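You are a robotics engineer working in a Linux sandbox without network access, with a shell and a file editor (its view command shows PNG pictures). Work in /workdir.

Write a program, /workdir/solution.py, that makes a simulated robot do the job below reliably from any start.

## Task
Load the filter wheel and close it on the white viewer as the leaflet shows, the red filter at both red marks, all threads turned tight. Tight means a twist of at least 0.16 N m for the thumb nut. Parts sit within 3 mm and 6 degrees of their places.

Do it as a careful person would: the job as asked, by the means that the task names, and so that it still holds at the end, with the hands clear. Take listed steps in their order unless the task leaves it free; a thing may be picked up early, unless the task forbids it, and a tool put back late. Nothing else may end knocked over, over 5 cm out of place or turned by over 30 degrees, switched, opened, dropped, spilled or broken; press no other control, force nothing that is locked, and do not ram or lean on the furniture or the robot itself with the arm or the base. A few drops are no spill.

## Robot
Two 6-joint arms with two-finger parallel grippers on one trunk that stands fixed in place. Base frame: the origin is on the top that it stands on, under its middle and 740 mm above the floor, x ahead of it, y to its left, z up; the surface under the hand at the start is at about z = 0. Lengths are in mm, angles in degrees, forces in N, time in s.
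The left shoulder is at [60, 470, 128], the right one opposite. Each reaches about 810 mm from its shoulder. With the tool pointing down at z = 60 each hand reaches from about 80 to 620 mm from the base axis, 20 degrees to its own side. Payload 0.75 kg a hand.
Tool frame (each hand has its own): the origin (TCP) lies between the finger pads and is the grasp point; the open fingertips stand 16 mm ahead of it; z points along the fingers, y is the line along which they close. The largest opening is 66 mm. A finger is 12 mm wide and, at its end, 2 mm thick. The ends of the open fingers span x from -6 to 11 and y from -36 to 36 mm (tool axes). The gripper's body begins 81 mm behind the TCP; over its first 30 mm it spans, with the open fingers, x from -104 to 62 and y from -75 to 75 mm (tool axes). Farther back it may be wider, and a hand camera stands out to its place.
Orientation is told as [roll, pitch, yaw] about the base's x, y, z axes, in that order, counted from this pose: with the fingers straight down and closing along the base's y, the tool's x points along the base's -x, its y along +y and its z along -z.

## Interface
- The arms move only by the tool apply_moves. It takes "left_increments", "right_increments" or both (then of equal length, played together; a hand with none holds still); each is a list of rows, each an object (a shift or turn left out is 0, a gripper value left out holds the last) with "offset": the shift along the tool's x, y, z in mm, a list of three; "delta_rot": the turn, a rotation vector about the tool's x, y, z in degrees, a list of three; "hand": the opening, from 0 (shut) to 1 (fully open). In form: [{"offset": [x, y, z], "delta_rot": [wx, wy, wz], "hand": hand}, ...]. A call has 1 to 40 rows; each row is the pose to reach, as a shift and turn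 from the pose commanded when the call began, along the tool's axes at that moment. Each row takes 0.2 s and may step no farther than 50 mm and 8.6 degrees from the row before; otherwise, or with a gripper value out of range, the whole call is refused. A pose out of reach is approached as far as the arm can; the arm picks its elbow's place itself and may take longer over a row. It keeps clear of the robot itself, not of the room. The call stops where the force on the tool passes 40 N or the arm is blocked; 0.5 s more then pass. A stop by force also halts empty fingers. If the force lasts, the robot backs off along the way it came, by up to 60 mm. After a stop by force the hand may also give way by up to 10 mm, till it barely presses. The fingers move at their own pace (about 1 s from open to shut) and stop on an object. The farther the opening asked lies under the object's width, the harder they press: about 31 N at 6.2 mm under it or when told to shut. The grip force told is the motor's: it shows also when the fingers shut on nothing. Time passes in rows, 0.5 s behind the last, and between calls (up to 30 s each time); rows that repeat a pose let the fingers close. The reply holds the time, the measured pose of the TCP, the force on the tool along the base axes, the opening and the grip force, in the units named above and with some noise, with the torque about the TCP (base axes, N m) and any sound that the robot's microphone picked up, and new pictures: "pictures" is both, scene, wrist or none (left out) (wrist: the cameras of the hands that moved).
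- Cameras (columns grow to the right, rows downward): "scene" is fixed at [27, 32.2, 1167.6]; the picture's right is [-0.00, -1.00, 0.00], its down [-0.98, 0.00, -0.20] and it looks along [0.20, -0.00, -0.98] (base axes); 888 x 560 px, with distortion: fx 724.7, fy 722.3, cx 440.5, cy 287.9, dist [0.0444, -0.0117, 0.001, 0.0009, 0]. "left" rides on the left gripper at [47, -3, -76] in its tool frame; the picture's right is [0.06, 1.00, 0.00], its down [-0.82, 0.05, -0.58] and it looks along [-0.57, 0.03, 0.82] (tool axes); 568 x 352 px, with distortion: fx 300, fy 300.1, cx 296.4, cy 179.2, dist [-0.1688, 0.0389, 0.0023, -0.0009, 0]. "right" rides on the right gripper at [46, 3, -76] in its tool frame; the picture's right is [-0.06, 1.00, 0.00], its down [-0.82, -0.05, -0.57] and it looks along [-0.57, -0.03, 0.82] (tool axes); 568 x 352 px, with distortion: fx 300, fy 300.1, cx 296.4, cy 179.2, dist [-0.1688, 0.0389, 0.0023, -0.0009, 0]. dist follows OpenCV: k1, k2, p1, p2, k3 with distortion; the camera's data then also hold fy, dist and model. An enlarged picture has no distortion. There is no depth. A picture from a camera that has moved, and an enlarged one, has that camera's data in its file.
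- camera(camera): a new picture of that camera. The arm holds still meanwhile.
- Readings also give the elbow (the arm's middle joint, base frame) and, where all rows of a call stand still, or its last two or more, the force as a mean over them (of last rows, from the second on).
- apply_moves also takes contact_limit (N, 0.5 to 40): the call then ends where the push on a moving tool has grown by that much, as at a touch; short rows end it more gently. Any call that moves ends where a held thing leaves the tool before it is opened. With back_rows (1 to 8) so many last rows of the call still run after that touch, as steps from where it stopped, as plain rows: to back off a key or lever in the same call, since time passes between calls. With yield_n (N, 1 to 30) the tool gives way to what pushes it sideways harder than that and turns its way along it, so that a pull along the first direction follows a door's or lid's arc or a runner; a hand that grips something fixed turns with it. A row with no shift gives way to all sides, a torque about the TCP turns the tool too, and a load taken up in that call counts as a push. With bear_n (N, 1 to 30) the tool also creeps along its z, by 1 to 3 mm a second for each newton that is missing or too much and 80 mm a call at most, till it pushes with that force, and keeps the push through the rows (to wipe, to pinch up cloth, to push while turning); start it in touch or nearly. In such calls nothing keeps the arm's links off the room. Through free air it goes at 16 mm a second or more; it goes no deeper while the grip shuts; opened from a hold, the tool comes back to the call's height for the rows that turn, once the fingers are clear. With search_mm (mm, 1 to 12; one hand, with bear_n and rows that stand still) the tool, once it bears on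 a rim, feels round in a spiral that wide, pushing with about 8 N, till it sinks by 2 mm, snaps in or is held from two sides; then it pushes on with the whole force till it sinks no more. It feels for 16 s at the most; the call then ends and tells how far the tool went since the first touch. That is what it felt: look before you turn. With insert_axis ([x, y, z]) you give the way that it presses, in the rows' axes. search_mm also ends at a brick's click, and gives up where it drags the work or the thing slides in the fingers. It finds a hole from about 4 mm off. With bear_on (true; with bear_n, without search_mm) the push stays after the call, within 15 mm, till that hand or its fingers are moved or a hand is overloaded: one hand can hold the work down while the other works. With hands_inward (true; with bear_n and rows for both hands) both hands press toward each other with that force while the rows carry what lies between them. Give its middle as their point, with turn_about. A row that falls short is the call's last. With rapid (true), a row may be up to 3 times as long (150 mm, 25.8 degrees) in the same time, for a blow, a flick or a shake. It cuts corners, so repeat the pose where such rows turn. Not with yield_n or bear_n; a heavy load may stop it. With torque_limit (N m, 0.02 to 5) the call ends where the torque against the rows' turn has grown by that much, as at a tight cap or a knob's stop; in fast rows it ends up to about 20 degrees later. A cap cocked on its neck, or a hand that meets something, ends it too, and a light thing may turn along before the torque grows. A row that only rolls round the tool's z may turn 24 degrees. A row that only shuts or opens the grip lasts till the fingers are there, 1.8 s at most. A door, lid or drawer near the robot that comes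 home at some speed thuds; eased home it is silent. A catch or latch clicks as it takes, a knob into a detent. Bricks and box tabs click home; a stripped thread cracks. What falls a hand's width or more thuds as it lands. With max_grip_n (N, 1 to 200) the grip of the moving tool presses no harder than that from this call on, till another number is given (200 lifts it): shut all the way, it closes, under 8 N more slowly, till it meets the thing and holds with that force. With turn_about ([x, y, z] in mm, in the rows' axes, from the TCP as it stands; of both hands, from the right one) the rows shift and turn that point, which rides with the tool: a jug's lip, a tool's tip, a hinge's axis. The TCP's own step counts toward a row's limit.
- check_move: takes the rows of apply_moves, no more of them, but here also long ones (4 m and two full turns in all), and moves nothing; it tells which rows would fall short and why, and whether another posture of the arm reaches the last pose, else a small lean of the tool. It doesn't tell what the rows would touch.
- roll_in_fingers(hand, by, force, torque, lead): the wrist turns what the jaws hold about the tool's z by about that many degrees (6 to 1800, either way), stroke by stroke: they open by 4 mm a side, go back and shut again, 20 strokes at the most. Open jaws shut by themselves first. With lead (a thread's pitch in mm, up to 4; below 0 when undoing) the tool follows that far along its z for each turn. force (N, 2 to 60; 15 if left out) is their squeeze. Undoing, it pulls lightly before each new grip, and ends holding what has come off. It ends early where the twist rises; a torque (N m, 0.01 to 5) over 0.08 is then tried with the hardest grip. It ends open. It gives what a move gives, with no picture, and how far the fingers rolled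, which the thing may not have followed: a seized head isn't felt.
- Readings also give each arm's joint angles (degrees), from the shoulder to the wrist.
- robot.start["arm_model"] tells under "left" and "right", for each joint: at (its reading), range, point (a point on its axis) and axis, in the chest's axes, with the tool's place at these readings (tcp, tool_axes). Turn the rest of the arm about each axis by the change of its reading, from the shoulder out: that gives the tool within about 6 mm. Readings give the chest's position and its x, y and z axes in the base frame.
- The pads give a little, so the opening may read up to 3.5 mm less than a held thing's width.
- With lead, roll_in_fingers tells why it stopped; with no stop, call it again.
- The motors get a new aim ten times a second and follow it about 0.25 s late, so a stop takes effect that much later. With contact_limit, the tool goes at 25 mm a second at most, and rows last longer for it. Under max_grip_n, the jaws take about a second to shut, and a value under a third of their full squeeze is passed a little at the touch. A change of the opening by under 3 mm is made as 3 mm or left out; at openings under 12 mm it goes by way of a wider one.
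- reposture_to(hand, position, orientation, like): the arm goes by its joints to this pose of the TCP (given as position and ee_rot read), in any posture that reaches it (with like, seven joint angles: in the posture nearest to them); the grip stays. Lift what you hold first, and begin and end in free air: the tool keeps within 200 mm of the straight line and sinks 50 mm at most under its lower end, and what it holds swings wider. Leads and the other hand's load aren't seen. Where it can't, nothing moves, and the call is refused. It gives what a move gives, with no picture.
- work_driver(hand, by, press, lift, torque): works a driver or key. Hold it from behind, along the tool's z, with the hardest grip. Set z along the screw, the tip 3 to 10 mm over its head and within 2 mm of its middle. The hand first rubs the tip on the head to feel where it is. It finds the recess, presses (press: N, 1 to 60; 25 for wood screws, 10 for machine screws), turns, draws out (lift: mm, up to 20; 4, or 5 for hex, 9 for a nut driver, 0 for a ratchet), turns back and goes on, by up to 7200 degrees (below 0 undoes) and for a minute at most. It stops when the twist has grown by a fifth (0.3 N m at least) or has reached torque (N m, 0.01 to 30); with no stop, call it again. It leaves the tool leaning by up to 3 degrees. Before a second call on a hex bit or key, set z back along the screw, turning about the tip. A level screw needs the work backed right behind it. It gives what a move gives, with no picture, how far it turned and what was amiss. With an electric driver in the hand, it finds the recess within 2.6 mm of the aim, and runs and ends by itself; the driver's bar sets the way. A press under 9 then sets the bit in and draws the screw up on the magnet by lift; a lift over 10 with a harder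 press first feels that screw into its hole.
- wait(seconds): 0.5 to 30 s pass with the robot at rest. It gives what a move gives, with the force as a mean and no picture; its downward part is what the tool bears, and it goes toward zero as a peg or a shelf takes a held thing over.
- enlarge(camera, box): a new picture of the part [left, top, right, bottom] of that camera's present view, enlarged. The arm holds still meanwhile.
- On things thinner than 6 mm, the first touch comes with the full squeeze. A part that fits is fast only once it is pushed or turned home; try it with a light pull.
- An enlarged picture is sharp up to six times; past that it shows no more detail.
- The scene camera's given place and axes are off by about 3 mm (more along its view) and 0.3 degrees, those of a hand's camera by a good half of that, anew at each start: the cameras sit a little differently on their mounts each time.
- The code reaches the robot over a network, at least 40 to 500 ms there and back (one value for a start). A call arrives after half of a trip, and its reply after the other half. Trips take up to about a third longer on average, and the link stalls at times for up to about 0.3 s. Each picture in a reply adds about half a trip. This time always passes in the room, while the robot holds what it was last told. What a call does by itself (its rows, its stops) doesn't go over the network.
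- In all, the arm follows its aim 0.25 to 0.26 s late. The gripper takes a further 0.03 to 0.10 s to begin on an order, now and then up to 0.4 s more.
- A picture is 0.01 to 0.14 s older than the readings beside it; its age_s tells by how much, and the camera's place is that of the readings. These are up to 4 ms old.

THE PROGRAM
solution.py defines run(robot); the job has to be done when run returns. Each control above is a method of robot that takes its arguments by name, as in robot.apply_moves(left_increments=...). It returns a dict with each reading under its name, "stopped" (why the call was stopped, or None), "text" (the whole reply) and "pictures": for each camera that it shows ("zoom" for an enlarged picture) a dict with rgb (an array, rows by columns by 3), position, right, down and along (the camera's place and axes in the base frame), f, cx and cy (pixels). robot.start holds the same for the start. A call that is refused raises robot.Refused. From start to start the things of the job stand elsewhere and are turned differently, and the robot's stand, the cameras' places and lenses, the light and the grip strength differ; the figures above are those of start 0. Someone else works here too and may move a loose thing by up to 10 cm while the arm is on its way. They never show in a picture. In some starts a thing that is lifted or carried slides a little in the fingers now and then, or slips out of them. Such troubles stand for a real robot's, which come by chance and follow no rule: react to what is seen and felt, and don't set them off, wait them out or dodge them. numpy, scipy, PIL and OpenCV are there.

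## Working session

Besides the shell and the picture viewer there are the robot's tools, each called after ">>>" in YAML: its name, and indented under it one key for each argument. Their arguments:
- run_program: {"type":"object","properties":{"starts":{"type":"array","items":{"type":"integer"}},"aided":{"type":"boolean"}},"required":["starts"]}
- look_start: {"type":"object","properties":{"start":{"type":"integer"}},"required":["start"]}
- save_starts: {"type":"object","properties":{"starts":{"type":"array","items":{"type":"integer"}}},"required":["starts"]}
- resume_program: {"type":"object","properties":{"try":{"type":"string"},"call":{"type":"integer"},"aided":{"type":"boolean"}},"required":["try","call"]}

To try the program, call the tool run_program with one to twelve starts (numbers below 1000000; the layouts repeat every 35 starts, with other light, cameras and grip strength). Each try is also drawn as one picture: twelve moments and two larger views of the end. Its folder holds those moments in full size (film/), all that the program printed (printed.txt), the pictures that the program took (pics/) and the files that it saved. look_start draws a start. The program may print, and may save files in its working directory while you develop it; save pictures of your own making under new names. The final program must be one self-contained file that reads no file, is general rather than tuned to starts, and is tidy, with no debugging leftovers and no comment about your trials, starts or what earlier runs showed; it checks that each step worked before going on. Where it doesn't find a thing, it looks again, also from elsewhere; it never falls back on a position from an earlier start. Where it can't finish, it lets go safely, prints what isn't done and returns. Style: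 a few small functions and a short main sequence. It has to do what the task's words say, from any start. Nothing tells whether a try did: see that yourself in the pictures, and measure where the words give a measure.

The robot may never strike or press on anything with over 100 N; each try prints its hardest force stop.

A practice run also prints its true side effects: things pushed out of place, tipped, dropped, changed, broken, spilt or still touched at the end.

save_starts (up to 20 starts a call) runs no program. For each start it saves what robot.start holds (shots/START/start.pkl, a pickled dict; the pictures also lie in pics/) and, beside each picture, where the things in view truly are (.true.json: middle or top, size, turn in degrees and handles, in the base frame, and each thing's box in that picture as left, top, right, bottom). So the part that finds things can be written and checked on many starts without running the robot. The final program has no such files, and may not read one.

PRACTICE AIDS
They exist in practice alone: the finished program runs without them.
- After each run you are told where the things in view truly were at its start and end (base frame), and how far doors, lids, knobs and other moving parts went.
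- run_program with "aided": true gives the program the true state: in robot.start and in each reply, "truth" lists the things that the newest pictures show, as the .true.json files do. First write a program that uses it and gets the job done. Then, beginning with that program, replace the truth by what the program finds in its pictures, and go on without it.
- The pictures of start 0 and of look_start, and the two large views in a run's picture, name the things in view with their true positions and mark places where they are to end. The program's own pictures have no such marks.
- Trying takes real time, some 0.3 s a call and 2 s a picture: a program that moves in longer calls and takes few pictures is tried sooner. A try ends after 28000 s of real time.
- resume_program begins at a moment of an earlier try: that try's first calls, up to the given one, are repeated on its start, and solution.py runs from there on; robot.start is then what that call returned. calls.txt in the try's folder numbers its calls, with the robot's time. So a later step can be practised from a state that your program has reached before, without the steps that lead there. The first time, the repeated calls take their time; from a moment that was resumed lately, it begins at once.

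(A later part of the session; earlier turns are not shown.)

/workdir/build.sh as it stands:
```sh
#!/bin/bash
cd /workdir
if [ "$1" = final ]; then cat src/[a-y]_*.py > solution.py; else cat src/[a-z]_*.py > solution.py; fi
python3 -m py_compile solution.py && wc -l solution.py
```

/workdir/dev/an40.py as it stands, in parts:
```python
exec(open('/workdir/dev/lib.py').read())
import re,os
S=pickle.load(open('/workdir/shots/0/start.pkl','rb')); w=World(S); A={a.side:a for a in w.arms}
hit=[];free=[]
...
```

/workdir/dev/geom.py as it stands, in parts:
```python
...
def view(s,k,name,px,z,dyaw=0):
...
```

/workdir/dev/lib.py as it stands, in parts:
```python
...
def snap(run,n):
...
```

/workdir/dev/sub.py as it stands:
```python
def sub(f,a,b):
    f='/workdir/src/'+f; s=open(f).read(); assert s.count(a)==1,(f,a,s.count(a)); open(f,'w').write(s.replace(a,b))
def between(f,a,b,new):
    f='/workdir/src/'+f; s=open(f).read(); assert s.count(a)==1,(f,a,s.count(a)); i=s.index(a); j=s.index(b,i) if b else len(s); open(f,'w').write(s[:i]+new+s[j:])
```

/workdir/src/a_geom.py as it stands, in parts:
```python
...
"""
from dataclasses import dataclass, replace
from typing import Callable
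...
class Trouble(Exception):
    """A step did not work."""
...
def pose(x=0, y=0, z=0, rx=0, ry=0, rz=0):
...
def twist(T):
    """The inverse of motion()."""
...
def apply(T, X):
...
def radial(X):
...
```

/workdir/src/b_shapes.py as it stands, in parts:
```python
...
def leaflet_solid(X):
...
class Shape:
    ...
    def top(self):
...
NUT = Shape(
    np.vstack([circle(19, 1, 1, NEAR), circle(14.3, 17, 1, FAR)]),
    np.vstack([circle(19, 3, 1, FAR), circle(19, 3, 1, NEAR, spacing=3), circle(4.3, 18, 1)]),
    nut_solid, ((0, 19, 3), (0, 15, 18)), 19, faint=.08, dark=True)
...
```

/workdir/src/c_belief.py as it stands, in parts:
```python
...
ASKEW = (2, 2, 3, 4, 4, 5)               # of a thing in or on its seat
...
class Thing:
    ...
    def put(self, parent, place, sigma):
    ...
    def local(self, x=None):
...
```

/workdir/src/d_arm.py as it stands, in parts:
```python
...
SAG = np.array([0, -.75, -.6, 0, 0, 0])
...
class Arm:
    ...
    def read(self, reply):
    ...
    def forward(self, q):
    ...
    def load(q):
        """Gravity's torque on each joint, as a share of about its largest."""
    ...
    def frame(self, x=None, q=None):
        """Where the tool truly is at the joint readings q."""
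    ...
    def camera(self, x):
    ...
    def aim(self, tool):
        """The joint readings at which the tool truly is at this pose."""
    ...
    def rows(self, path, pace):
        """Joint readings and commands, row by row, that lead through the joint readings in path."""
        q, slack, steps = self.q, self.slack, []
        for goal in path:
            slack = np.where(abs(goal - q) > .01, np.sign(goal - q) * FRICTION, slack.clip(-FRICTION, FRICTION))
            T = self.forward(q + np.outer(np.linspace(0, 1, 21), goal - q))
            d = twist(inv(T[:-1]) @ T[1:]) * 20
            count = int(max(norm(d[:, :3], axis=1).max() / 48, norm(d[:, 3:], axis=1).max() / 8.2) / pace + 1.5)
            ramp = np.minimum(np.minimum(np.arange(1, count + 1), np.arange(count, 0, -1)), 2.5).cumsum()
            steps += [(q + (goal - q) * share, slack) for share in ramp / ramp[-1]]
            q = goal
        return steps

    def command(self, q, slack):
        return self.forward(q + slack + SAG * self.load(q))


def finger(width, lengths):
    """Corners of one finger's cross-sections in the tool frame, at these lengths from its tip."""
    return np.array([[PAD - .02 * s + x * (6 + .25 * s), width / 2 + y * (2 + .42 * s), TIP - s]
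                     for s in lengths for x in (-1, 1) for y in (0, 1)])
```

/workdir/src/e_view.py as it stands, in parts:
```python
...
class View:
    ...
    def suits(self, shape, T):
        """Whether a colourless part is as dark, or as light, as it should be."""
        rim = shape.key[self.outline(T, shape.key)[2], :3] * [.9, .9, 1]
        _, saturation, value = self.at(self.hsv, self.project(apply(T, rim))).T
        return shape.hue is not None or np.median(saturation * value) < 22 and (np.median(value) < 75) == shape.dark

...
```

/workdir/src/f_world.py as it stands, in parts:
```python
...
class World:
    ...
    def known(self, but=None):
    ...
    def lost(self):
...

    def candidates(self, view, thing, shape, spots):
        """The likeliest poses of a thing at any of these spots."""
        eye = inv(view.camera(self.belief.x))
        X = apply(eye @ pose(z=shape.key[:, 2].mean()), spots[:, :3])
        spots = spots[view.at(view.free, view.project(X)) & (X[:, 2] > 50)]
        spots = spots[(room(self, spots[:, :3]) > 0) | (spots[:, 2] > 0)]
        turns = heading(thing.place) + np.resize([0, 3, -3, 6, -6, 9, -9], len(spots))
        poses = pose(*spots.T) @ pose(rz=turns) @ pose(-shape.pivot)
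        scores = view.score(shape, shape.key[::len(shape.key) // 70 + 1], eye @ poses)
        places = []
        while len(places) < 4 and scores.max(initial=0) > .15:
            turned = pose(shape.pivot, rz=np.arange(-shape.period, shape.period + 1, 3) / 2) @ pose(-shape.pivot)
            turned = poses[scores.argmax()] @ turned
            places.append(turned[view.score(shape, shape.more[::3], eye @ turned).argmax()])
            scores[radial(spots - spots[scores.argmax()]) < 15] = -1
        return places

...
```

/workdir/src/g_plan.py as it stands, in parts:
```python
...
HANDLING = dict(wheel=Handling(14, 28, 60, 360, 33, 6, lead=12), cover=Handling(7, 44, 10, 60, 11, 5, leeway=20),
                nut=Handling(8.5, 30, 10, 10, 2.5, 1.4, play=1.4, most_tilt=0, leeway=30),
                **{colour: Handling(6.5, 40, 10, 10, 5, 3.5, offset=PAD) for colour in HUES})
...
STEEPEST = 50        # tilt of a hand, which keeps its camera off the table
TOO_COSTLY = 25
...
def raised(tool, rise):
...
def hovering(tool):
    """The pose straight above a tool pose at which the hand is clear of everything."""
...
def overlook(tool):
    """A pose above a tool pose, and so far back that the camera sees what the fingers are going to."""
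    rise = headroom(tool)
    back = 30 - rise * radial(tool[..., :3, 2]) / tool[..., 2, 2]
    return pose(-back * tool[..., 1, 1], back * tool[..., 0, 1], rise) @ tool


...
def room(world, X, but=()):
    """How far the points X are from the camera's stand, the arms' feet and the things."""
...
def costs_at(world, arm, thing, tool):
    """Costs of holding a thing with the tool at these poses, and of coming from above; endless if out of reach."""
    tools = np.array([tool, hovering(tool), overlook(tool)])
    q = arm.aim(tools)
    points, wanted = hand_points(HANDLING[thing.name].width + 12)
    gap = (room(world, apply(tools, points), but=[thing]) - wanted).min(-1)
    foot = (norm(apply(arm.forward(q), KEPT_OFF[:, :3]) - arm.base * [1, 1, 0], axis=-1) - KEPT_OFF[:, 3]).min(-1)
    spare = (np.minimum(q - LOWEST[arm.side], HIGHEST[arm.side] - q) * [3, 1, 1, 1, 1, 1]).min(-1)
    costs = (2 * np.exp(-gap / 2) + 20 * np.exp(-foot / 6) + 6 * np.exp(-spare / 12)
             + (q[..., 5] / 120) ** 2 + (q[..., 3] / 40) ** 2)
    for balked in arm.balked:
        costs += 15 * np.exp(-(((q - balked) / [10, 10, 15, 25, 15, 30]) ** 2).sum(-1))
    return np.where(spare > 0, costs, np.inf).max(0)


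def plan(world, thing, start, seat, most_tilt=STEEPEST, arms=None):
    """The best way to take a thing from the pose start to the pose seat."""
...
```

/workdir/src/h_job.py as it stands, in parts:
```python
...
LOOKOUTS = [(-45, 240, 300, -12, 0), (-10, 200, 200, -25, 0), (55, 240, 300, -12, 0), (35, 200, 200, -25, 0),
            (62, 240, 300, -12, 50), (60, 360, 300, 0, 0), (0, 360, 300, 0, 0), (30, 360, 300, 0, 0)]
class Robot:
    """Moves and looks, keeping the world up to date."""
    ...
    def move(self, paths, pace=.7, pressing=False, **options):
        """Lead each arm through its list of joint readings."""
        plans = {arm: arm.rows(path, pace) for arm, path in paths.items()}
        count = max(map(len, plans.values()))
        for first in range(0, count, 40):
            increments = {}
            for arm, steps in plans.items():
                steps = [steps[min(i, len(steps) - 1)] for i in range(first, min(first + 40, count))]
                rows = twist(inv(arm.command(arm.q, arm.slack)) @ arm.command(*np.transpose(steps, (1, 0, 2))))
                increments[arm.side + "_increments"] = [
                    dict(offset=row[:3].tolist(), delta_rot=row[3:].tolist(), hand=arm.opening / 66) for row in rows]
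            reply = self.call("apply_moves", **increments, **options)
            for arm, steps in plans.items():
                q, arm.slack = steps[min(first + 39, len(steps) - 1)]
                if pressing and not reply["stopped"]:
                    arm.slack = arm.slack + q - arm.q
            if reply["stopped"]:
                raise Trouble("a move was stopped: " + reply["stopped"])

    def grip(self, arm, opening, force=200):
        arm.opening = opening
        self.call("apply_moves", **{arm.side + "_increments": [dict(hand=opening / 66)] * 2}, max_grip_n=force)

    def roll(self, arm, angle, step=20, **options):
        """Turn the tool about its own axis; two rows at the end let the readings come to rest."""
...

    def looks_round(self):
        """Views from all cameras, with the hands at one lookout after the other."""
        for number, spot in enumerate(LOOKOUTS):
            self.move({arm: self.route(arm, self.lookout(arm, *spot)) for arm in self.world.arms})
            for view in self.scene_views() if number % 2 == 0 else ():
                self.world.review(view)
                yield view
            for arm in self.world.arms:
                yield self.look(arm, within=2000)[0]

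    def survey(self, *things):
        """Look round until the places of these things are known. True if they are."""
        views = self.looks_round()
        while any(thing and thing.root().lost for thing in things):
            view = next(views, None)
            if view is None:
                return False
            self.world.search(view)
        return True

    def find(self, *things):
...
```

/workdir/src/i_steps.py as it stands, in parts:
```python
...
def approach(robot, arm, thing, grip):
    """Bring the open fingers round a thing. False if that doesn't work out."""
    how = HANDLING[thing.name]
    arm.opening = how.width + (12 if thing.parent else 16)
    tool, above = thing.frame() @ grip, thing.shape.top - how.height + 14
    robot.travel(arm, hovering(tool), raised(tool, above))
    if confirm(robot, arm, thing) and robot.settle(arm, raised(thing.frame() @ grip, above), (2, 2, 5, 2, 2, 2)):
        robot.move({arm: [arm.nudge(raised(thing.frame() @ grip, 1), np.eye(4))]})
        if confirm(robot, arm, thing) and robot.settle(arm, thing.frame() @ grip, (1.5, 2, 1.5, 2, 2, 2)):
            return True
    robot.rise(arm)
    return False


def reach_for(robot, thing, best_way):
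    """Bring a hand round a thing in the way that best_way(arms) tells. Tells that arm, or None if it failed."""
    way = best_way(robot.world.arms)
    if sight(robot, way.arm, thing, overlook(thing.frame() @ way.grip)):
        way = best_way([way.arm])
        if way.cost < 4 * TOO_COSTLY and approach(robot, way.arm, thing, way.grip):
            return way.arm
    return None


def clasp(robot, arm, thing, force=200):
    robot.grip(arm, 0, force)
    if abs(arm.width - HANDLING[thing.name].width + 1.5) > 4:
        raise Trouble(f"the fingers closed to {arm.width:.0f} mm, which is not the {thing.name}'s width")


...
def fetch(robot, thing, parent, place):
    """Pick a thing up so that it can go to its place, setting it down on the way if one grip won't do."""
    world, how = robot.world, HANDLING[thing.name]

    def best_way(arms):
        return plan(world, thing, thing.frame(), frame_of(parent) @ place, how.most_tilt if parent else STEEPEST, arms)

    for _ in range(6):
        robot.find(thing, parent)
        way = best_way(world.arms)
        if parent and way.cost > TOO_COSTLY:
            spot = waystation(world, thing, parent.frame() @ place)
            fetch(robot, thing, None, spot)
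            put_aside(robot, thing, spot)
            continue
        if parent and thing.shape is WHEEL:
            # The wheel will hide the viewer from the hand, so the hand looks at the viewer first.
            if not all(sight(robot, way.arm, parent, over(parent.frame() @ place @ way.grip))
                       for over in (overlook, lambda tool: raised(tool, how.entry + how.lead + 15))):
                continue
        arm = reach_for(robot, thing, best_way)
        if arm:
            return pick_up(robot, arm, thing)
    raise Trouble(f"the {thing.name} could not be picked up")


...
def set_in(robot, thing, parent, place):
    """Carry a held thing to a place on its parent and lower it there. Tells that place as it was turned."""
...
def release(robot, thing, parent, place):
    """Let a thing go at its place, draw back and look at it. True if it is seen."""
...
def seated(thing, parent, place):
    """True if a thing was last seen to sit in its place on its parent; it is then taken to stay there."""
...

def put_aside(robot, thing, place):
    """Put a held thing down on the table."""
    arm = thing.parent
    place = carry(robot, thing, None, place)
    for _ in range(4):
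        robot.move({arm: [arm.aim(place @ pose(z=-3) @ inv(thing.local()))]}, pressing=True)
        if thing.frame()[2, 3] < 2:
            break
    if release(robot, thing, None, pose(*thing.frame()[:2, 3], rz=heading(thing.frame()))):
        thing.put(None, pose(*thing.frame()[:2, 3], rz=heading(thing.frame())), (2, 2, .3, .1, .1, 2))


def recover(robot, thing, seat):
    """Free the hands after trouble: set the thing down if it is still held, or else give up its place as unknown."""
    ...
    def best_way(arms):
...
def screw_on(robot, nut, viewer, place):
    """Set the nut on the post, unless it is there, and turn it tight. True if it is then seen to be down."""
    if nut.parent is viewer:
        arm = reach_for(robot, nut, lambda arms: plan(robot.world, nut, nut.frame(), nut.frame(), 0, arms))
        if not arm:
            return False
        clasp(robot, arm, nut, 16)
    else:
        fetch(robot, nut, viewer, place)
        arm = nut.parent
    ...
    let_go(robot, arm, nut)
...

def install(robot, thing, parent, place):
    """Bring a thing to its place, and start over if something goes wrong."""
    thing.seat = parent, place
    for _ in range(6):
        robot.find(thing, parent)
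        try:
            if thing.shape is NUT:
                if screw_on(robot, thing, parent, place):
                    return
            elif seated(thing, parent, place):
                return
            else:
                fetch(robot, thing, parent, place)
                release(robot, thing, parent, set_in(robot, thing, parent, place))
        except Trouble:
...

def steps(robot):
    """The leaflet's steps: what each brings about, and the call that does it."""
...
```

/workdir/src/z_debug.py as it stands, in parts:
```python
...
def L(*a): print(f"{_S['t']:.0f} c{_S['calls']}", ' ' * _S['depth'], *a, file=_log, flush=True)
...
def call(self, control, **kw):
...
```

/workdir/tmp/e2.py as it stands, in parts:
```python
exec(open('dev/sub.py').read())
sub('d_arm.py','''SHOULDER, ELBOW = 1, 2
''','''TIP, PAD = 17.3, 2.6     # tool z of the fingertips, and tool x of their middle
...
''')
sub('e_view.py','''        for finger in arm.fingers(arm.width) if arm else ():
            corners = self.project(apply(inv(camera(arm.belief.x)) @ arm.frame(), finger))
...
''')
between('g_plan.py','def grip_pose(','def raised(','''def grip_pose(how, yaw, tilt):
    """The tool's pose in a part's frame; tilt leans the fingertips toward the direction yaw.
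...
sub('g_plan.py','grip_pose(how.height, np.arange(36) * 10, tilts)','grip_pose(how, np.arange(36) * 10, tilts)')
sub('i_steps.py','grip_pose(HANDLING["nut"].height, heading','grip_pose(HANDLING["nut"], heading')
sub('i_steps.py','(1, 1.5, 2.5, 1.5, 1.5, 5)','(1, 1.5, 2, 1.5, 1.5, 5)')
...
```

View /workdir/tmp/a.png

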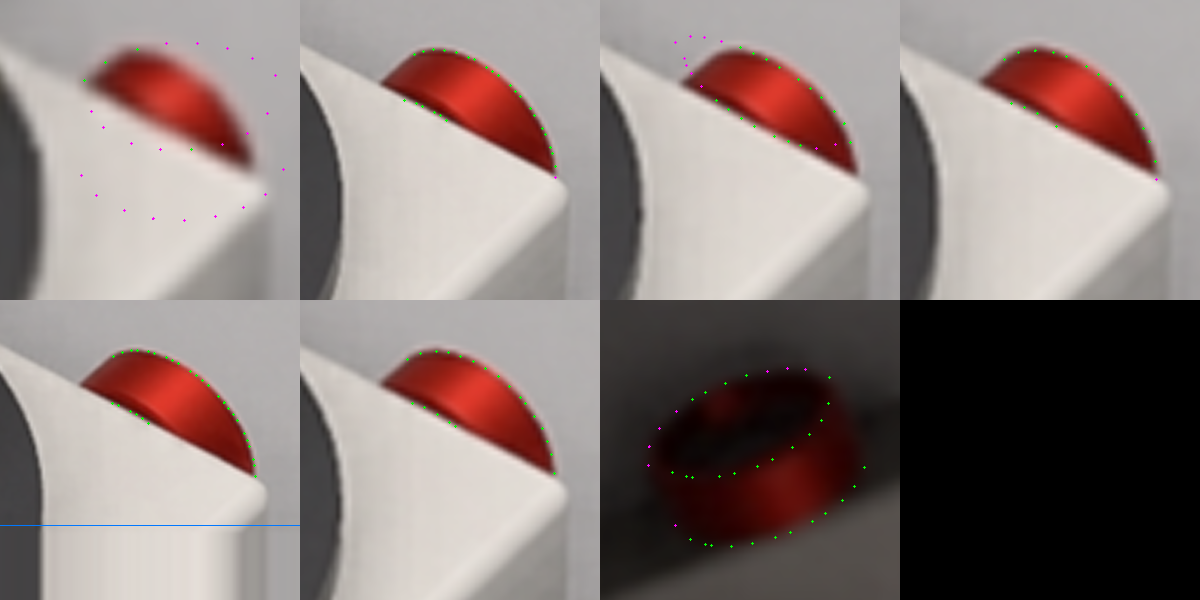

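```bash
cd /workdir && cat > /tmp/e3.py <<'EOF'
exec(open('/workdir/dev/sub.py').read())
sub('f_world.py', '''        spots = spots[(room(self, spots[:, :3]) > 0) | (spots[:, 2] > 0)]
''', '''        spots = spots[(room(self, spots[:, :3]) > 0) | (spots[:, 2] > 0) & ~self.pictured(view, spots[:, :3])]
''')
sub('f_world.py', '''    def candidates(self, view''', '''    def pictured(self, view, X):
        """Which points are seen against the leaflet, whose pictures could be taken for the parts."""
        eye, leaflet = view.camera(self.belief.x)[:3, 3], self.things["leaflet"]
        ground = eye + (X - eye) * eye[2] / (eye[2] - X[:, 2:])
        return leaflet_solid(apply(inv(leaflet.frame()), ground)) & (not leaflet.lost)

    def candidates(self, view''')
sub('f_world.py', '''        spots = spots[(room(self, spots[:, :3]) > 0) | (spots[:, 2] > 0) & ~self.pictured(view, spots[:, :3])]
''', '''        spots = spots[np.where(spots[:, 2] > 0, ~self.pictured(view, spots[:, :3]), room(self, spots[:, :3]) > 0)]
''')
sub('g_plan.py', '''    back = 30 - rise * radial(tool[..., :3, 2]) / tool[..., 2, 2]
''', '''    back = 30 + rise * tool[..., 2, 0] / np.minimum(tool[..., 2, 2], -.5)
''')
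sub('g_plan.py', '''             + (q[..., 5] / 120) ** 2 + (q[..., 3] / 40) ** 2)''', '''             + (q[..., 5] / 120) ** 2 + (q[..., 3] / 40) ** 2 + (6 * tools[..., 2, 1]) ** 2)''')
sub('g_plan.py', '''    return np.where(spare > 0, costs, np.inf).max(0)''', '''    upright = -tools[..., 2, 2] > np.cos(np.radians(STEEPEST + 5))
    return np.where(upright & (spare > 0), costs, np.inf).max(0)''')
sub('h_job.py', '''    def looks_round(self):
        """Views from all cameras, with the hands at one lookout after the other."""
        for number, spot in enumerate(LOOKOUTS):
''', '''    def looks_round(self, first):
        """Views from all cameras, with the hands at one lookout after the other."""
        for number, spot in enumerate(np.roll(LOOKOUTS, -first, 0)):
''')
sub('h_job.py', '''        """Look round until the places of these things are known. True if they are."""
        views = self.looks_round()
''', '''        """Look round until the places of these things are known. True if they are.

        What has been lost more than once is sought from other lookouts first, lest the same view mislead again.
        """
        views = self.looks_round(2 * max((thing.losses - 1 for thing in self.world.lost() if thing.losses), default=0))
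''')
between('h_job.py', '''            increments = {}
            for arm, steps in plans.items():''', '''            reply = self.call("apply_moves", **increments''', '''            increments = {arm.side + "_increments": arm.increments([steps[min(i, len(steps) - 1)] for i in rows])
                          for arm, steps in plans.items()}
''')
sub('h_job.py', '''        for first in range(0, count, 40):
''', '''        for rows in np.split(np.arange(count), np.arange(40, count, 40)):
''')
sub('h_job.py', '''steps[min(first + 39, len(steps) - 1)]''', '''steps[min(rows[-1], len(steps) - 1)]''')
sub('d_arm.py', '''        return self.forward(q + slack + SAG * self.load(q))
''', '''        return self.forward(q + slack + SAG * self.load(q))

    def increments(self, steps):
        """The rows of a call that leads through these steps."""
        rows = twist(inv(self.command(self.q, self.slack)) @ self.command(*np.transpose(steps, (1, 0, 2))))
        return [dict(offset=row[:3].tolist(), delta_rot=row[3:].tolist(), hand=self.opening / 66) for row in rows]
''')
sub('d_arm.py', '''        """Joint readings and commands, row by row, that lead through the joint readings in path."""''', '''        """Steps (joint readings, and by how much they trail) that lead through the joint readings in path."""''')
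sub('h_job.py', '''    def grip(self, arm, opening''', '''    def reaches(self, arm, *goals):
        """Whether the robot would let an arm go through these tool poses."""
        rows = arm.increments([(arm.aim(goal), np.zeros(6)) for goal in goals])
        report = self.robot.check_move(**{arm.side + "_increments": rows})["text"]
        return all(float(gap) < 2 for gap in re.findall(r"short by (\\d+\\.?\\d*) mm", report))

    def grip(self, arm, opening''')
sub('a_geom.py', 'from dataclasses import', 'import re\nfrom dataclasses import')
between('i_steps.py', '''        way = best_way([way.arm])
        if way.cost <''', '''def clasp''', '''        way = allowed(robot, way.arm, thing, best_way)
        if way and approach(robot, way.arm, thing, way.grip):
            return way.arm
    return None


''')
sub('i_steps.py', '''def reach_for(''', '''def allowed(robot, arm, thing, best_way):
    """An arm's best way to a thing, of those that the robot lets it go."""
    for _ in range(20):
        way = best_way([arm])
        if way.cost > 4 * TOO_COSTLY:
            break
        tool = thing.frame() @ way.grip
        if robot.reaches(arm, hovering(tool), raised(tool, 40), raised(tool, 20), tool):
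            return way
        arm.balked.append(arm.aim(tool))
    return None


def reach_for(''')
sub('i_steps.py', '''        robot.find(thing, parent)
        way = best_way(world.arms)
''', '''        robot.find(thing, parent)
        if thing.frame()[2, 2] < .5:
            # A filter on its rim is alike on both sides, so the side that is easier to reach counts as its top.
            sides = thing.frame() @ pose(z=[0, thing.shape.top], rx=[0, 180])
            thing.put(None, min(sides, key=lambda side: plan(world, thing, side, side).cost), ASKEW)
        way = best_way(world.arms)
''')
sub('i_steps.py', '''    if nut.parent is viewer:
''', '''    if nut.parent is viewer and radial(nut.local()[:3, 3]) < 5:
''')
open('/workdir/src/z_debug.py','a').write('''
_reaches = Robot.reaches
def reaches(self, arm, *goals):
    raw = self.robot
    class Spy:
        def check_move(_, **kw):
            r = raw.check_move(**kw); _S['calls'] += 1; _S['rep'] = r['text']; return r
    self.robot = Spy()
    try: r = _reaches(self, arm, *goals)
    finally: self.robot = raw
    L('reaches', r, arm.aim(goals[-1]), repr(_S['rep'][:400])); return r
Robot.reaches = reaches
''')
EOF
python3 /tmp/e3.py && ./build.sh && sed -n '/def move/,/def reaches/p' src/h_job.py && (timeout 400 python3 dev/t13.py 035_start123 cover 152 164) && cat > /tmp/tail.py <<'EOF'
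def probe(R):
    T=R.world.things; t=T['red']; t.fell=True
    install(R,t,T['wheel'],pose(z=3)@pose(52))
EOF
python3 dev/mkres.py 034_start116 79 /tmp/tail.py
```

```text
1561 solution.py
    def move(self, paths, pace=.7, pressing=False, **options):
        """Lead each arm through its list of joint readings."""
        plans = {arm: arm.rows(path, pace) for arm, path in paths.items()}
        count = max(map(len, plans.values()))
        for rows in np.split(np.arange(count), np.arange(40, count, 40)):
            increments = {arm.side + "_increments": arm.increments([steps[min(i, len(steps) - 1)] for i in rows])
                          for arm, steps in plans.items()}
            reply = self.call("apply_moves", **increments, **options)
            for arm, steps in plans.items():
                q, arm.slack = steps[min(rows[-1], len(steps) - 1)]
                if pressing and not reply["stopped"]:
                    arm.slack = arm.slack + q - arm.q
            if reply["stopped"]:
                raise Trouble("a move was stopped: " + reply["stopped"])

    def reaches(self, arm, *goals):
152 None [ 350. -138.   30.] [ 0.03 -0.28  0.96] 0.89/0.89/0.70 4
153 None [446.  71.  54.] [ 0.65 -0.02  0.76] 0.83/0.83/0.67 3
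154 - 0 | 155 - 0 | 156 - 0 | 157 - 0 | 158 None [ 354. -136.   28.] [ 0.03 -0.29  0.96] 0.93/0.91/0.63 3
159 None [ 351. -138.   30.] [ 0.03 -0.28  0.96] 0.89/0.88/0.69 3
160 None [ 350. -139.   31.] [ 0.03 -0.28  0.96] 0.87/0.87/0.70 3
161 - 1 | 162 None [ 350. -138.   31.] [ 0.03 -0.28  0.96] 0.89/0.88/0.71 3
163 None [ 350. -139.   31.] [ 0.03 -0.28  0.96] 0.89/0.89/0.71 3
164 None [441.  60.  57.] [ 0.65 -0.02  0.76] 0.78/0.79/0.71 3
```

```bash
cd /workdir && python3 dev/t14.py 035_start123 cover "[446,66,54]" 153 164 | cut -c1-130 | head; cat > /tmp/q.py <<'EOF'
exec(open('/workdir/dev/lib.py').read())
w,v=snap('035_start123',153); print(v.camera(w.belief.x)[:3,3], w.things['leaflet'].frame()[:3,3], w.things['leaflet'].lost)
EOF
python3 /tmp/q.py
```

```text
153 [426.  57.  31.] [0.39 0.04 0.92] -> [440.  71.  48.] [ 0.65 -0.02  0.76] 0.84/0.85/0.67/10 True
153 [413.  57.  36.] [0.42 0.2  0.89] -> [432.  69.  55.] [ 0.65 -0.02  0.76] 0.82/0.84/0.67/15 True
153 [438.  62.  30.] [0.35 0.15 0.92] -> [469.  56.  23.] [ 0.65 -0.03  0.76] 0.88/0.72/0.66/6 True
164 [426.  57.  31.] [0.39 0.04 0.92] -> [444.  66.  45.] [ 0.65 -0.02  0.76] 0.76/0.66/0.69/9 True
164 [424.  74.  31.] [0.39 0.04 0.92] -> [442.  80.  47.] [ 0.65 -0.02  0.76] 0.76/0.61/0.67/10 True
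[-362.08 -590.28  700.5 ] [489.66   8.8    0.39] False
```

View /workdir/tmp/a.png

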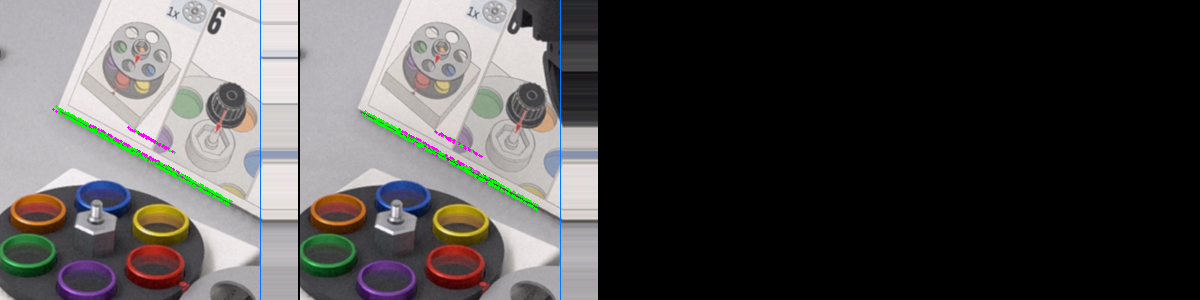

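```bash
cd /workdir && cat > /tmp/e4.py <<'EOF'
exec(open('/workdir/dev/sub.py').read())
between('f_world.py', '''    def pictured(self''', '''    def candidates(self''', '')
sub('f_world.py', '''        spots = spots[np.where(spots[:, 2] > 0, ~self.pictured(view, spots[:, :3]), room(self, spots[:, :3]) > 0)]
''', '''        spots = spots[(room(self, spots[:, :3]) > 0) | (spots[:, 2] > 0)]
''')
sub('e_view.py', '''        """Whether a colourless part is as dark, or as light, as it should be."""
''', '''        """Whether a part is not seen edge-on and, if colourless, is as dark or as light as it should be."""
        if T[:3, 2] @ T[:3, 3] > -.2 * norm(T[:3, 3]):
            return False
''')
EOF
python3 /tmp/e4.py && ./build.sh && (timeout 400 python3 dev/t13.py 035_start123 cover 152 164 | cut -c1-80 | paste -sd' '); python3 dev/mkres.py 034_start116 71 /tmp/tail.py; sed -n 146,149p runs/034_start116/calls.txt | cut -c1-100
```

```text
1557 solution.py
152 None [ 350. -138.   30.] [ 0.03 -0.28  0.96] 0.89/0.89/0.70 3 153 - 3 | 154 - 0 | 155 - 0 | 156 - 0 | 157 - 0 | 158 None [ 354. -136.   28.] [ 159 None [ 351. -138.   30.] [ 0.03 -0.28  0.96] 0.89/0.88/0.69 3 160 None [ 350. -139.   31.] [ 0.03 -0.28  0.96] 0.87/0.87/0.70 3 161 - 1 | 162 None [ 350. -138.   31.] [ 0.03 -0.28  0.96] 0.89/0.88/0.71 3 163 None [ 350. -138.   30.] [ 0.03 -0.28  0.96] 0.89/0.89/0.71 4 164 - 4 | 
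146 264.4 s camera
147 268.4 s apply_moves
148 268.8 s camera
149 271.3 s enlarge
```

>>> resume_program:
  try: "034_start116"
  call: 148

```text
start 116: the program ran to its end; ended at 437 s after 67 calls; force stops 0; side effects: none; picture: runs/036_start116/film.png
truly, at the start (base frame, mm): filter viewer middle [307.0, -29.0, 44.0], turned -103.0 degrees; filter wheel middle [386.0, 197.0, 15.0], turned 166.0 degrees; red filter middle [231.0, -461.0, 8.0], turned 61.0 degrees; yellow filter middle [156.0, 204.0, 8.0], turned -85.0 degrees; blue filter middle [180.0, 371.0, 8.0], turned -114.0 degrees; orange filter middle [323.0, -476.0, 8.0], turned 4.0 degrees; green filter middle [316.0, -179.0, 8.0], turned 127.0 degrees; purple filter middle [70.0, -212.0, 8.0], turned -30.0 degrees; wheel cover middle [394.0, -320.0, 8.0], turned -175.0 degrees; thumb nut middle [464.0, -178.0, 9.0], turned 144.0 degrees; leaflet middle [614.0, -50.0, 133.0], turned -90.0 degrees
truly, at the end (base frame, mm): filter viewer middle [307.0, -29.0, 44.0], turned -103.0 degrees; filter wheel middle [308.0, -29.0, 57.0], turned -98.0 degrees; red filter middle [256.0, -22.0, 53.0], turned 67.0 degrees; yellow filter middle [275.0, -70.0, 53.0], turned -68.0 degrees; blue filter middle [327.0, -77.0, 53.0], turned 22.0 degrees; orange filter middle [323.0, -476.0, 8.0], turned 4.0 degrees; green filter middle [316.0, -179.0, 8.0], turned 127.0 degrees; purple filter middle [70.0, -212.0, 8.0], turned -30.0 degrees; wheel cover middle [394.0, -320.0, 8.0], turned -175.0 degrees; thumb nut middle [464.0, -178.0, 9.0], turned 144.0 degrees; leaflet middle [614.0, -50.0, 133.0], turned -90.0 degrees
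```

```bash
cd /workdir && grep -vE " mv | v[0-9]+ [a-z]{3} .*\|" runs/036_start116/log.txt | sed -E 's/ +/ /g' | cut -c1-330 | head -50
```

```text
270 c1 > install red wheel
275 c10 v8 
305 c13 v10 
305 c14 v11 ora 0.92/1/w0.93/b1
311 c24 v20 found red [ 238.4 -104.7 20.2] -17
311 c24 > seated red wheel
311 c24 < seated False
311 c24 > waystation red
311 c24 > sight right red
368 c27 < sight True
368 c28 reaches True [ 52.5 19.9 132.2 118. 27.6 44.7] 'every row is in reach'
368 c28 > approach right red
374 c31 settle 1 [ 1. -0. -0.6 0. 0.7 0.3]
376 c33 settle 0 [-0.9 -0.7 -0.4 0.7 -0.7 -0.1]
376 c33 < approach True
376 c33 > pick_up right red
376 c33 > clasp right red
378 c34 width 38.9 q [ 53.1 19.5 132.1 115.8 25.8 46.6]
383 c37 > put_aside red
383 c37 > carry red
395 c40 > release red
395 c40 > let_go right red
401 c44 < release True
401 c44 > sight right red
407 c46 < sight True
407 c47 reaches True [ 60.3 21.4 108.8 -3.5 48.6 -4.1] 'every row is in reach'
407 c47 > approach right red
411 c49 settle 0 [0.7 1.4 1.5 0.4 0.1 0.5]
413 c51 settle 0 [-0.2 0.1 -1.3 -0. 0.2 -0.5]
413 c51 < approach True
413 c51 > pick_up right red
413 c51 > clasp right red
415 c52 width 38.5 q [ 60. 21.3 108.7 -3.2 49. -5. ]
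420 c55 > carry red wheel
420 c55 > sight right wheel
423 c57 < sight True
426 c58 > line_up red wheel
428 c61 < [ 0.2 0. 5. -0.8 0.3 -0.1] over 11.9
428 c61 > lower red wheel
430 c63 misfit red [0.6 0.6] [-0.4 0.4 -0.1 -1.9 -0.4 -1.7]
430 c63 < lower True
430 c63 > release red wheel
430 c63 > let_go right red
437 c67 < release True
437 c67 > seated red wheel
437 c67 misfit red [ 0.4 -0.4] [ 0.3 -0.2 -0.5 0. -0.3 170. ]
437 c67 < seated True
437 c67 wheelyaw 4.4
```

```bash
cd /workdir && cat > /tmp/tail.py <<'EOF'
def probe(R):
    T=R.world.things; t=T['cover']; t.fell=True
    install(R,t,T['wheel'],pose(z=18))
EOF
python3 dev/mkres.py 035_start123 147 /tmp/tail.py; sed -n 394,396p runs/035_start123/calls.txt
```

```text
394 551.2 s apply_moves
395 551.4 s camera
396 554.3 s enlarge
```

>>> resume_program:
  try: "035_start123"
  call: 395

```text
start 123: the program ran to its end; ended at 625 s after 40 calls; force stops 0; side effects: none; picture: runs/037_start123/film.png
truly, at the start (base frame, mm): filter viewer middle [321.0, 19.0, 44.0], turned 6.0 degrees; filter wheel middle [353.0, 293.0, 15.0], turned -67.0 degrees; yellow filter middle [200.0, 349.0, 8.0], turned 156.0 degrees; blue filter middle [197.0, 434.0, 8.0], turned -13.0 degrees; orange filter middle [452.0, -395.0, 8.0], turned 155.0 degrees; green filter middle [155.0, -35.0, 8.0], turned -42.0 degrees; purple filter middle [209.0, -157.0, 8.0], turned 15.0 degrees; wheel cover middle [358.0, -206.0, 8.0], turned 122.0 degrees; thumb nut middle [520.0, 348.0, 9.0], turned 142.0 degrees; leaflet middle [585.0, 11.0, 133.0], turned -92.0 degrees
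truly, at the end (base frame, mm): filter viewer middle [321.0, 19.0, 44.0], turned 6.0 degrees; filter wheel middle [321.0, 19.0, 57.0], turned 7.0 degrees; red filter middle [327.0, -33.0, 53.0], turned 150.0 degrees; yellow filter middle [369.0, -1.0, 53.0], turned 137.0 degrees; blue filter middle [363.0, 50.0, 53.0], turned 40.0 degrees; orange filter middle [315.0, 70.0, 53.0], turned -145.0 degrees; green filter middle [273.0, 39.0, 53.0], turned -159.0 degrees; purple filter middle [280.0, -12.0, 53.0], turned -25.0 degrees; wheel cover middle [321.0, 19.0, 68.0], turned -113.0 degrees; thumb nut middle [520.0, 348.0, 9.0], turned 142.0 degrees; leaflet middle [585.0, 11.0, 133.0], turned -92.0 degrees
```

```bash
cd /workdir && grep -vE " mv | v[0-9]+ [a-z]{3} .*\|" runs/037_start123/log.txt | sed -E 's/ +/ /g' | cut -c1-130 | head -40 | paste -sd'|'; cat > /tmp/tail.py <<'EOF'
def probe(R):
    T=R.world.things; t=T['yellow']
    install(R,t,T['wheel'],pose(z=3,rz=60)@pose(52))
EOF
python3 dev/mkres.py 035_start127 27 /tmp/tail.py; sed -n 74,76p runs/035_start127/calls.txt
```

```text
553 c1 > install cover wheel|554 c3 v1 found cover [ 352.5 -133.9 20.9] 82|554 c3 > seated cover wheel|554 c3 < seated False|554 c3 > sight right cover|567 c6 < sight True|567 c7 reaches True [ 40.3 27.4 96.3 27.3 45.2 -65.8] 'every row is in reach'|567 c7 > approach right cover|570 c9 settle 0 [-0.4 0.5 -1.9 -0.3 -0.1 0.1]|572 c11 settle 0 [ 0.1 -0.8 -0.9 0.1 0.3 -0.2]|572 c11 < approach True|572 c11 > pick_up right cover|572 c11 > clasp right cover|574 c12 width 42.6 q [ 40.5 27.4 96.3 27. 44.9 -65.9]|579 c15 STOPPED stopped in row 6 (right hand): the held thing left the tool; the commanded pose is now the measured one|579 c15 TEXT stopped in row 6 (right hand): the held thing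 left the tool; the commanded pose is now the measured one|579 c15 TROUBLE a move was stopped: stopped in row 6 (right hand): the held thing left the tool; the commanded pose is now the mea|579 c15 > recover cover|585 c18 v6 found cover [ 347.6 -132.1 25.1] 76|585 c18 > seated cover wheel|585 c18 < seated False|585 c18 > sight right cover|599 c21 < sight True|599 c22 reaches True [ 45.3 29.3 90.2 12. 52.8 115.4] 'every row is in reach'|599 c22 > approach right cover|602 c24 v8 cov 0.88/1/w0.59/b3 [-0.1 0.2 0.4 -0.1 0. -0. ]|602 c24 settle 0 [ 0.5 -0.3 1.1 0.2 -0.2 -0.1]|603 c26 v9 cov 0.92/1/w0.57/b3 [-0.6 0.1 -0.3 -0.1 -0. 0. ]|603 c26 settle 0 [-0.3 -0.7 -0.8 0.2 -0.2 0.2]|603 c26 < approach True|603 c26 > pick_up right cover|603 c26 > clasp right cover|606 c27 width 43.4 q [ 45.3 29.2 90.3 11.9 52.8 115.9]|607 c29 v10 cov 0.89/1/w0.48/b6 [ 0.2 -0.6 -0.6 -0.2 0. -0.1]|609 c30 > carry cover wheel|609 c30 > sight right wheel|615 c32 < sight True|618 c33 > line_up cover wheel|618 c34 < [-0.2 -0.3 11.1 0. -0.7 0.2] over 19.1|618 c34 > lower cover wheel
74 127.1 s apply_moves
75 127.6 s camera
76 148.2 s apply_moves
```

>>> resume_program:
  try: "035_start127"
  call: 75

```text
start 127: the program ran to its end; ended at 432 s after 148 calls; force stops 0; side effects: none; picture: runs/038_start127/film.png
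truly, at the start (base frame, mm): filter viewer middle [373.0, 11.0, 44.0], turned -111.0 degrees; filter wheel middle [361.0, 223.0, 15.0], turned -94.0 degrees; red filter middle [284.0, -386.0, 8.0], turned -162.0 degrees; yellow filter middle [118.0, 348.0, 8.0], turned 84.0 degrees; blue filter middle [393.0, 465.0, 8.0], turned 166.0 degrees; orange filter middle [403.0, -508.0, 8.0], turned -164.0 degrees; green filter middle [122.0, -176.0, 8.0], turned -102.0 degrees; purple filter middle [188.0, -114.0, 8.0], turned 167.0 degrees; wheel cover middle [470.0, -320.0, 8.0], turned 14.0 degrees; thumb nut middle [498.0, 381.0, 9.0], turned -127.0 degrees; leaflet middle [610.0, 58.0, 133.0], turned -88.0 degrees
truly, at the end (base frame, mm): filter viewer middle [373.0, 11.0, 44.0], turned -111.0 degrees; filter wheel middle [373.0, 11.0, 57.0], turned -111.0 degrees; red filter middle [284.0, -386.0, 8.0], turned -162.0 degrees; yellow filter middle [333.0, -22.0, 53.0], turned -75.0 degrees; blue filter middle [381.0, -41.0, 53.0], turned 95.0 degrees; orange filter middle [403.0, -508.0, 8.0], turned -164.0 degrees; green filter middle [122.0, -176.0, 8.0], turned -102.0 degrees; purple filter middle [188.0, -114.0, 8.0], turned 167.0 degrees; wheel cover middle [470.0, -320.0, 8.0], turned 14.0 degrees; thumb nut middle [498.0, 381.0, 9.0], turned -127.0 degrees; leaflet middle [610.0, 58.0, 133.0], turned -88.0 degrees
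^^^^^^^^^^^^^^^^^^^^^^^^^^^^^^^^^^^^^
  File "solution.py", line 1529, in g
    try: r = f(*a, **kw)
             ~^^^^^^^^^^
  File "solution.py", line 1427, in install
    raise Trouble(f"the {thing.name} could not be put in its place")
<run_path>.Trouble: the yellow could not be put in its place
```

```bash
cd /workdir && grep -vE " mv | v[0-9]+ [a-z]{3} .*\|" runs/038_start127/log.txt | sed -E 's/ +/ /g' | cut -c1-420 | head -30
```

```text
129 c1 > install yellow wheel
129 c1 > seated yellow wheel
129 c1 < seated False
129 c1 > waystation yellow
129 c1 > sight left yellow
154 c3 v1 yel 1.00/1/w1.00/b4 [-0.9 -0.6 0.1 0.1 0. -5.5]
154 c3 < sight True
154 c4 reaches True [-50.5 7. 134.4 -10.8 66.4 167.3] 'every row is in reach'
154 c4 > approach left yellow
158 c5 TEXT left hand out of reach, approached as far as the arm can: row 8 (row 8: the arm would meet the robot's body; short by 12.0 mm and 0.0 degrees)
158 c6 v2 yel 1.00/1/w0.89/b4 [-0.7 0.1 -0.7 0.2 -0.1 0.7]
160 c7 TEXT left hand out of reach, approached as far as the arm can: row 1 (row 1: the arm would meet the robot's body; short by 11.0 mm and 1.0 degrees)
161 c8 TEXT left hand out of reach, approached as far as the arm can: row 1 (row 1: the arm would meet the robot's body; short by 10.0 mm and 1.0 degrees)
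163 c9 TEXT left hand out of reach, approached as far as the arm can: row 1 (row 1: the arm would meet the robot's body; short by 9.0 mm and 1.0 degrees)
164 c10 TEXT left hand out of reach, approached as far as the arm can: row 1 (row 1: the arm would meet the robot's body; short by 9.0 mm and 1.0 degrees)
165 c11 TEXT left hand out of reach, approached as far as the arm can: row 1 (row 1: the arm would meet the robot's body; short by 9.0 mm and 2.0 degrees)
165 c11 settle 5 [-4.1 0.6 -7.5 0.2 -0.2 0.8]
167 c12 < approach False
167 c12 > sight left yellow
169 c14 v3 yel 1.00/0/w1.01/b2 [-0.3 0.6 -0.2 0.1 -0. -1. ]
169 c14 < sight True
169 c15 reaches True [-50.7 7. 134.6 -10.6 66.2 167.2] 'every row is in reach'
169 c15 > approach left yellow
173 c16 TEXT left hand out of reach, approached as far as the arm can: row 8 (row 8: the arm would meet the robot's body; short by 11.0 mm and 0.0 degrees)
173 c17 v4 yel 0.99/0/w0.92/b3 [ 0.1 -0.5 -0.3 0.1 -0.1 -0.1]
175 c18 TEXT left hand out of reach, approached as far as the arm can: row 1 (row 1: the arm would meet the robot's body; short by 11.0 mm and 0.0 degrees)
176 c19 TEXT left hand out of reach, approached as far as the arm can: row 1 (row 1: the arm would meet the robot's body; short by 12.0 mm and 0.0 degrees)
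177 c20 TEXT left hand out of reach, approached as far as the arm can: row 1 (row 1: the arm would meet the robot's body; short by 11.0 mm and 0.0 degrees)
178 c21 TEXT left hand out of reach, approached as far as the arm can: row 1 (row 1: the arm would meet the robot's body; short by 12.0 mm and 0.0 degrees)
180 c22 TEXT left hand out of reach, approached as far as the arm can: row 1 (row 1: the arm would meet the robot's body; short by 11.0 mm and 0.0 degrees)
```

```bash
cd /workdir && cat > /tmp/e5.py <<'EOF'
exec(open('/workdir/dev/sub.py').read())
sub('h_job.py', '''arm.increments([(arm.aim(goal), np.zeros(6)) for goal in goals])''', '''arm.increments(arm.rows([arm.aim(goal) for goal in goals], 1)[-40:])''')
sub('i_steps.py', '''hovering(tool), raised(tool, 40), raised(tool, 20), tool):''', '''hovering(tool), raised(tool, 22), tool):''')
sub('i_steps.py', '''    arm.opening = how.width + (12 if thing.parent else 16)
''', '')
sub('i_steps.py', '''    """An arm's best way to a thing, of those that the robot lets it go."""
''', '''    """An arm's best way to a thing, of those that the robot lets it go."""
    arm.opening = HANDLING[thing.name].width + (12 if thing.parent else 16)
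''')
between('i_steps.py', '''def install(robot''', '''def steps(robot)''', '''def install(robot, thing, parent, place):
    """Bring a thing to its place, and start over if something goes wrong."""
    thing.seat, fit_in = (parent, place), screw_on if thing.shape is NUT else put_in
    for _ in range(7):
        robot.find(thing, parent)
        try:
            if fit_in(robot, thing, parent, place):
                return
        except Trouble:
            recover(robot, thing, parent.frame() @ place)
    raise Trouble(f"the {thing.name} could not be put in its place")


''')
sub('i_steps.py', '''def put_aside(''', '''def put_in(robot, thing, parent, place):
    """Set a thing in its place, unless it is there. True if it is then seen to sit there."""
    if seated(thing, parent, place):
        return True
    fetch(robot, thing, parent, place)
    return release(robot, thing, parent, set_in(robot, thing, parent, place)) and seated(thing, parent, place)


def put_aside(''')
EOF
python3 /tmp/e5.py; python3 dev/mkres.py 035_start127 27 /tmp/tail.py; grep -E "reaches|settle" runs/038_start127/log.txt | sed -E 's/ +/ /g' | cut -c1-260 | head -30
```

```text
154 c4 reaches True [-50.5 7. 134.4 -10.8 66.4 167.3] 'every row is in reach'
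165 c11 settle 5 [-4.1 0.6 -7.5 0.2 -0.2 0.8]
169 c15 reaches True [-50.7 7. 134.6 -10.6 66.2 167.2] 'every row is in reach'
180 c22 settle 5 [ -4.1 -0.2 -10.4 -0.2 -0.3 -0.1]
184 c26 reaches False [-43.9 14.1 131.4 -14.9 71.8 167.1] "left hand would fall short: row 4 (row 4: the arm would meet the robot's body; short by 12.0 mm and 0.0 degrees; no clear posture reaches the last pose from here; it does with the tool turned by [11.0,
184 c27 reaches True [-51.1 7. 134.6 -10.6 66.2 167.2] 'every row is in reach'
195 c34 settle 5 [-4.7 2.5 -8.6 -0.3 -0.4 0. ]
325 c86 reaches False [-42.7 18.3 129.3 -15.6 74.8 168. ] "left hand would fall short: row 2, 3, 4 (row 2: the arm would meet the robot's body; short by 35.0 mm and 0.0 degrees; no clear posture reaches the last pose from here; it does with the tool turned by 
325 c87 reaches False [-42.7 18.3 129.3 -15.6 74.8 168. ] "left hand would fall short: row 2, 3, 4 (row 2: the arm would meet the robot's body; short by 35.0 mm and 0.0 degrees; no clear posture reaches the last pose from here; it does with the tool turned by 
360 c102 reaches True [-49.7 11.3 132.3 -11.4 69.3 168. ] 'every row is in reach'
370 c109 settle 5 [-2.5 0.6 -4.4 0.1 -0.4 0.1]
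376 c114 settle 3 [ 0.3 0.6 0.1 -0.1 0. -0. ]
401 c127 reaches True [-38.5 37.5 82.4 -0.7 54. 2.4] 'every row is in reach'
404 c129 settle 0 [-0.5 -1.2 -1.3 -0.2 -0.2 0. ]
406 c131 settle 0 [ 0.4 0.4 -0.4 -0.3 0.3 0.2]
```

>>> resume_program:
  try: "035_start127"
  call: 75

```text
start 127: the program ran to its end; ended at 364 s after 90 calls; force stops 0; side effects: none; picture: runs/039_start127/film.png
truly, at the start (base frame, mm): filter viewer middle [373.0, 11.0, 44.0], turned -111.0 degrees; filter wheel middle [361.0, 223.0, 15.0], turned -94.0 degrees; red filter middle [284.0, -386.0, 8.0], turned -162.0 degrees; yellow filter middle [118.0, 348.0, 8.0], turned 84.0 degrees; blue filter middle [393.0, 465.0, 8.0], turned 166.0 degrees; orange filter middle [403.0, -508.0, 8.0], turned -164.0 degrees; green filter middle [122.0, -176.0, 8.0], turned -102.0 degrees; purple filter middle [188.0, -114.0, 8.0], turned 167.0 degrees; wheel cover middle [470.0, -320.0, 8.0], turned 14.0 degrees; thumb nut middle [498.0, 381.0, 9.0], turned -127.0 degrees; leaflet middle [610.0, 58.0, 133.0], turned -88.0 degrees
truly, at the end (base frame, mm): filter viewer middle [373.0, 11.0, 44.0], turned -111.0 degrees; filter wheel middle [373.0, 11.0, 57.0], turned -111.0 degrees; red filter middle [284.0, -386.0, 8.0], turned -162.0 degrees; yellow filter middle [118.0, 348.0, 8.0], turned 84.0 degrees; blue filter middle [381.0, -40.0, 53.0], turned 96.0 degrees; orange filter middle [403.0, -508.0, 8.0], turned -164.0 degrees; green filter middle [122.0, -176.0, 8.0], turned -102.0 degrees; purple filter middle [188.0, -114.0, 8.0], turned 167.0 degrees; wheel cover middle [470.0, -320.0, 8.0], turned 14.0 degrees; thumb nut middle [498.0, 381.0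, 9.0], turned -127.0 degrees; leaflet middle [610.0, 58.0, 133.0], turned -88.0 degrees
^^^^^^^^^^^^^^^^^^^^^^^^^^^^^^^^^^^^^
  File "solution.py", line 1531, in g
    try: r = f(*a, **kw)
             ~^^^^^^^^^^
  File "solution.py", line 1429, in install
    raise Trouble(f"the {thing.name} could not be put in its place")
<run_path>.Trouble: the yellow could not be put in its place
```

```bash
cd /workdir && grep -E "reaches|settle|TROUBLE" runs/039_start127/log.txt | sed -E 's/ +/ /g' | cut -c1-260 | head -30
```

```text
154 c4 reaches False [-50.4 7. 134.4 -10.8 66.3 167.2] "left hand would fall short: row 6, 7 (row 6: the arm would meet the robot's body; short by 6.0 mm and 0.0 degrees; no clear posture reaches the last pose from here; it does with the tool turned by [11.0, 
154 c5 reaches False [-50.4 7. 134.4 -10.8 66.3 167.2] "left hand would fall short: row 6, 7 (row 6: the arm would meet the robot's body; short by 6.0 mm and 0.0 degrees; no clear posture reaches the last pose from here; it does with the tool turned by [11.0, 
154 c6 reaches False [-43.2 14.1 131.2 -15.1 71.9 167.2] "left hand would fall short: row 6, 7 (row 6: the arm would meet the robot's body; short by 14.0 mm and 0.0 degrees; no clear posture reaches the last pose from here; it does with the tool turned by [11.
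154 c7 reaches False [-50.4 7. 134.4 -10.8 66.3 167.2] "left hand would fall short: row 6, 7 (row 6: the arm would meet the robot's body; short by 6.0 mm and 0.0 degrees; no clear posture reaches the last pose from here; it does with the tool turned by [11.0, 
154 c8 reaches False [-43.2 14.1 131.2 -15.1 71.9 167.2] "left hand would fall short: row 6, 7 (row 6: the arm would meet the robot's body; short by 14.0 mm and 0.0 degrees; no clear posture reaches the last pose from here; it does with the tool turned by [11.
364 c90 TROUBLE the yellow could not be put in its place
```

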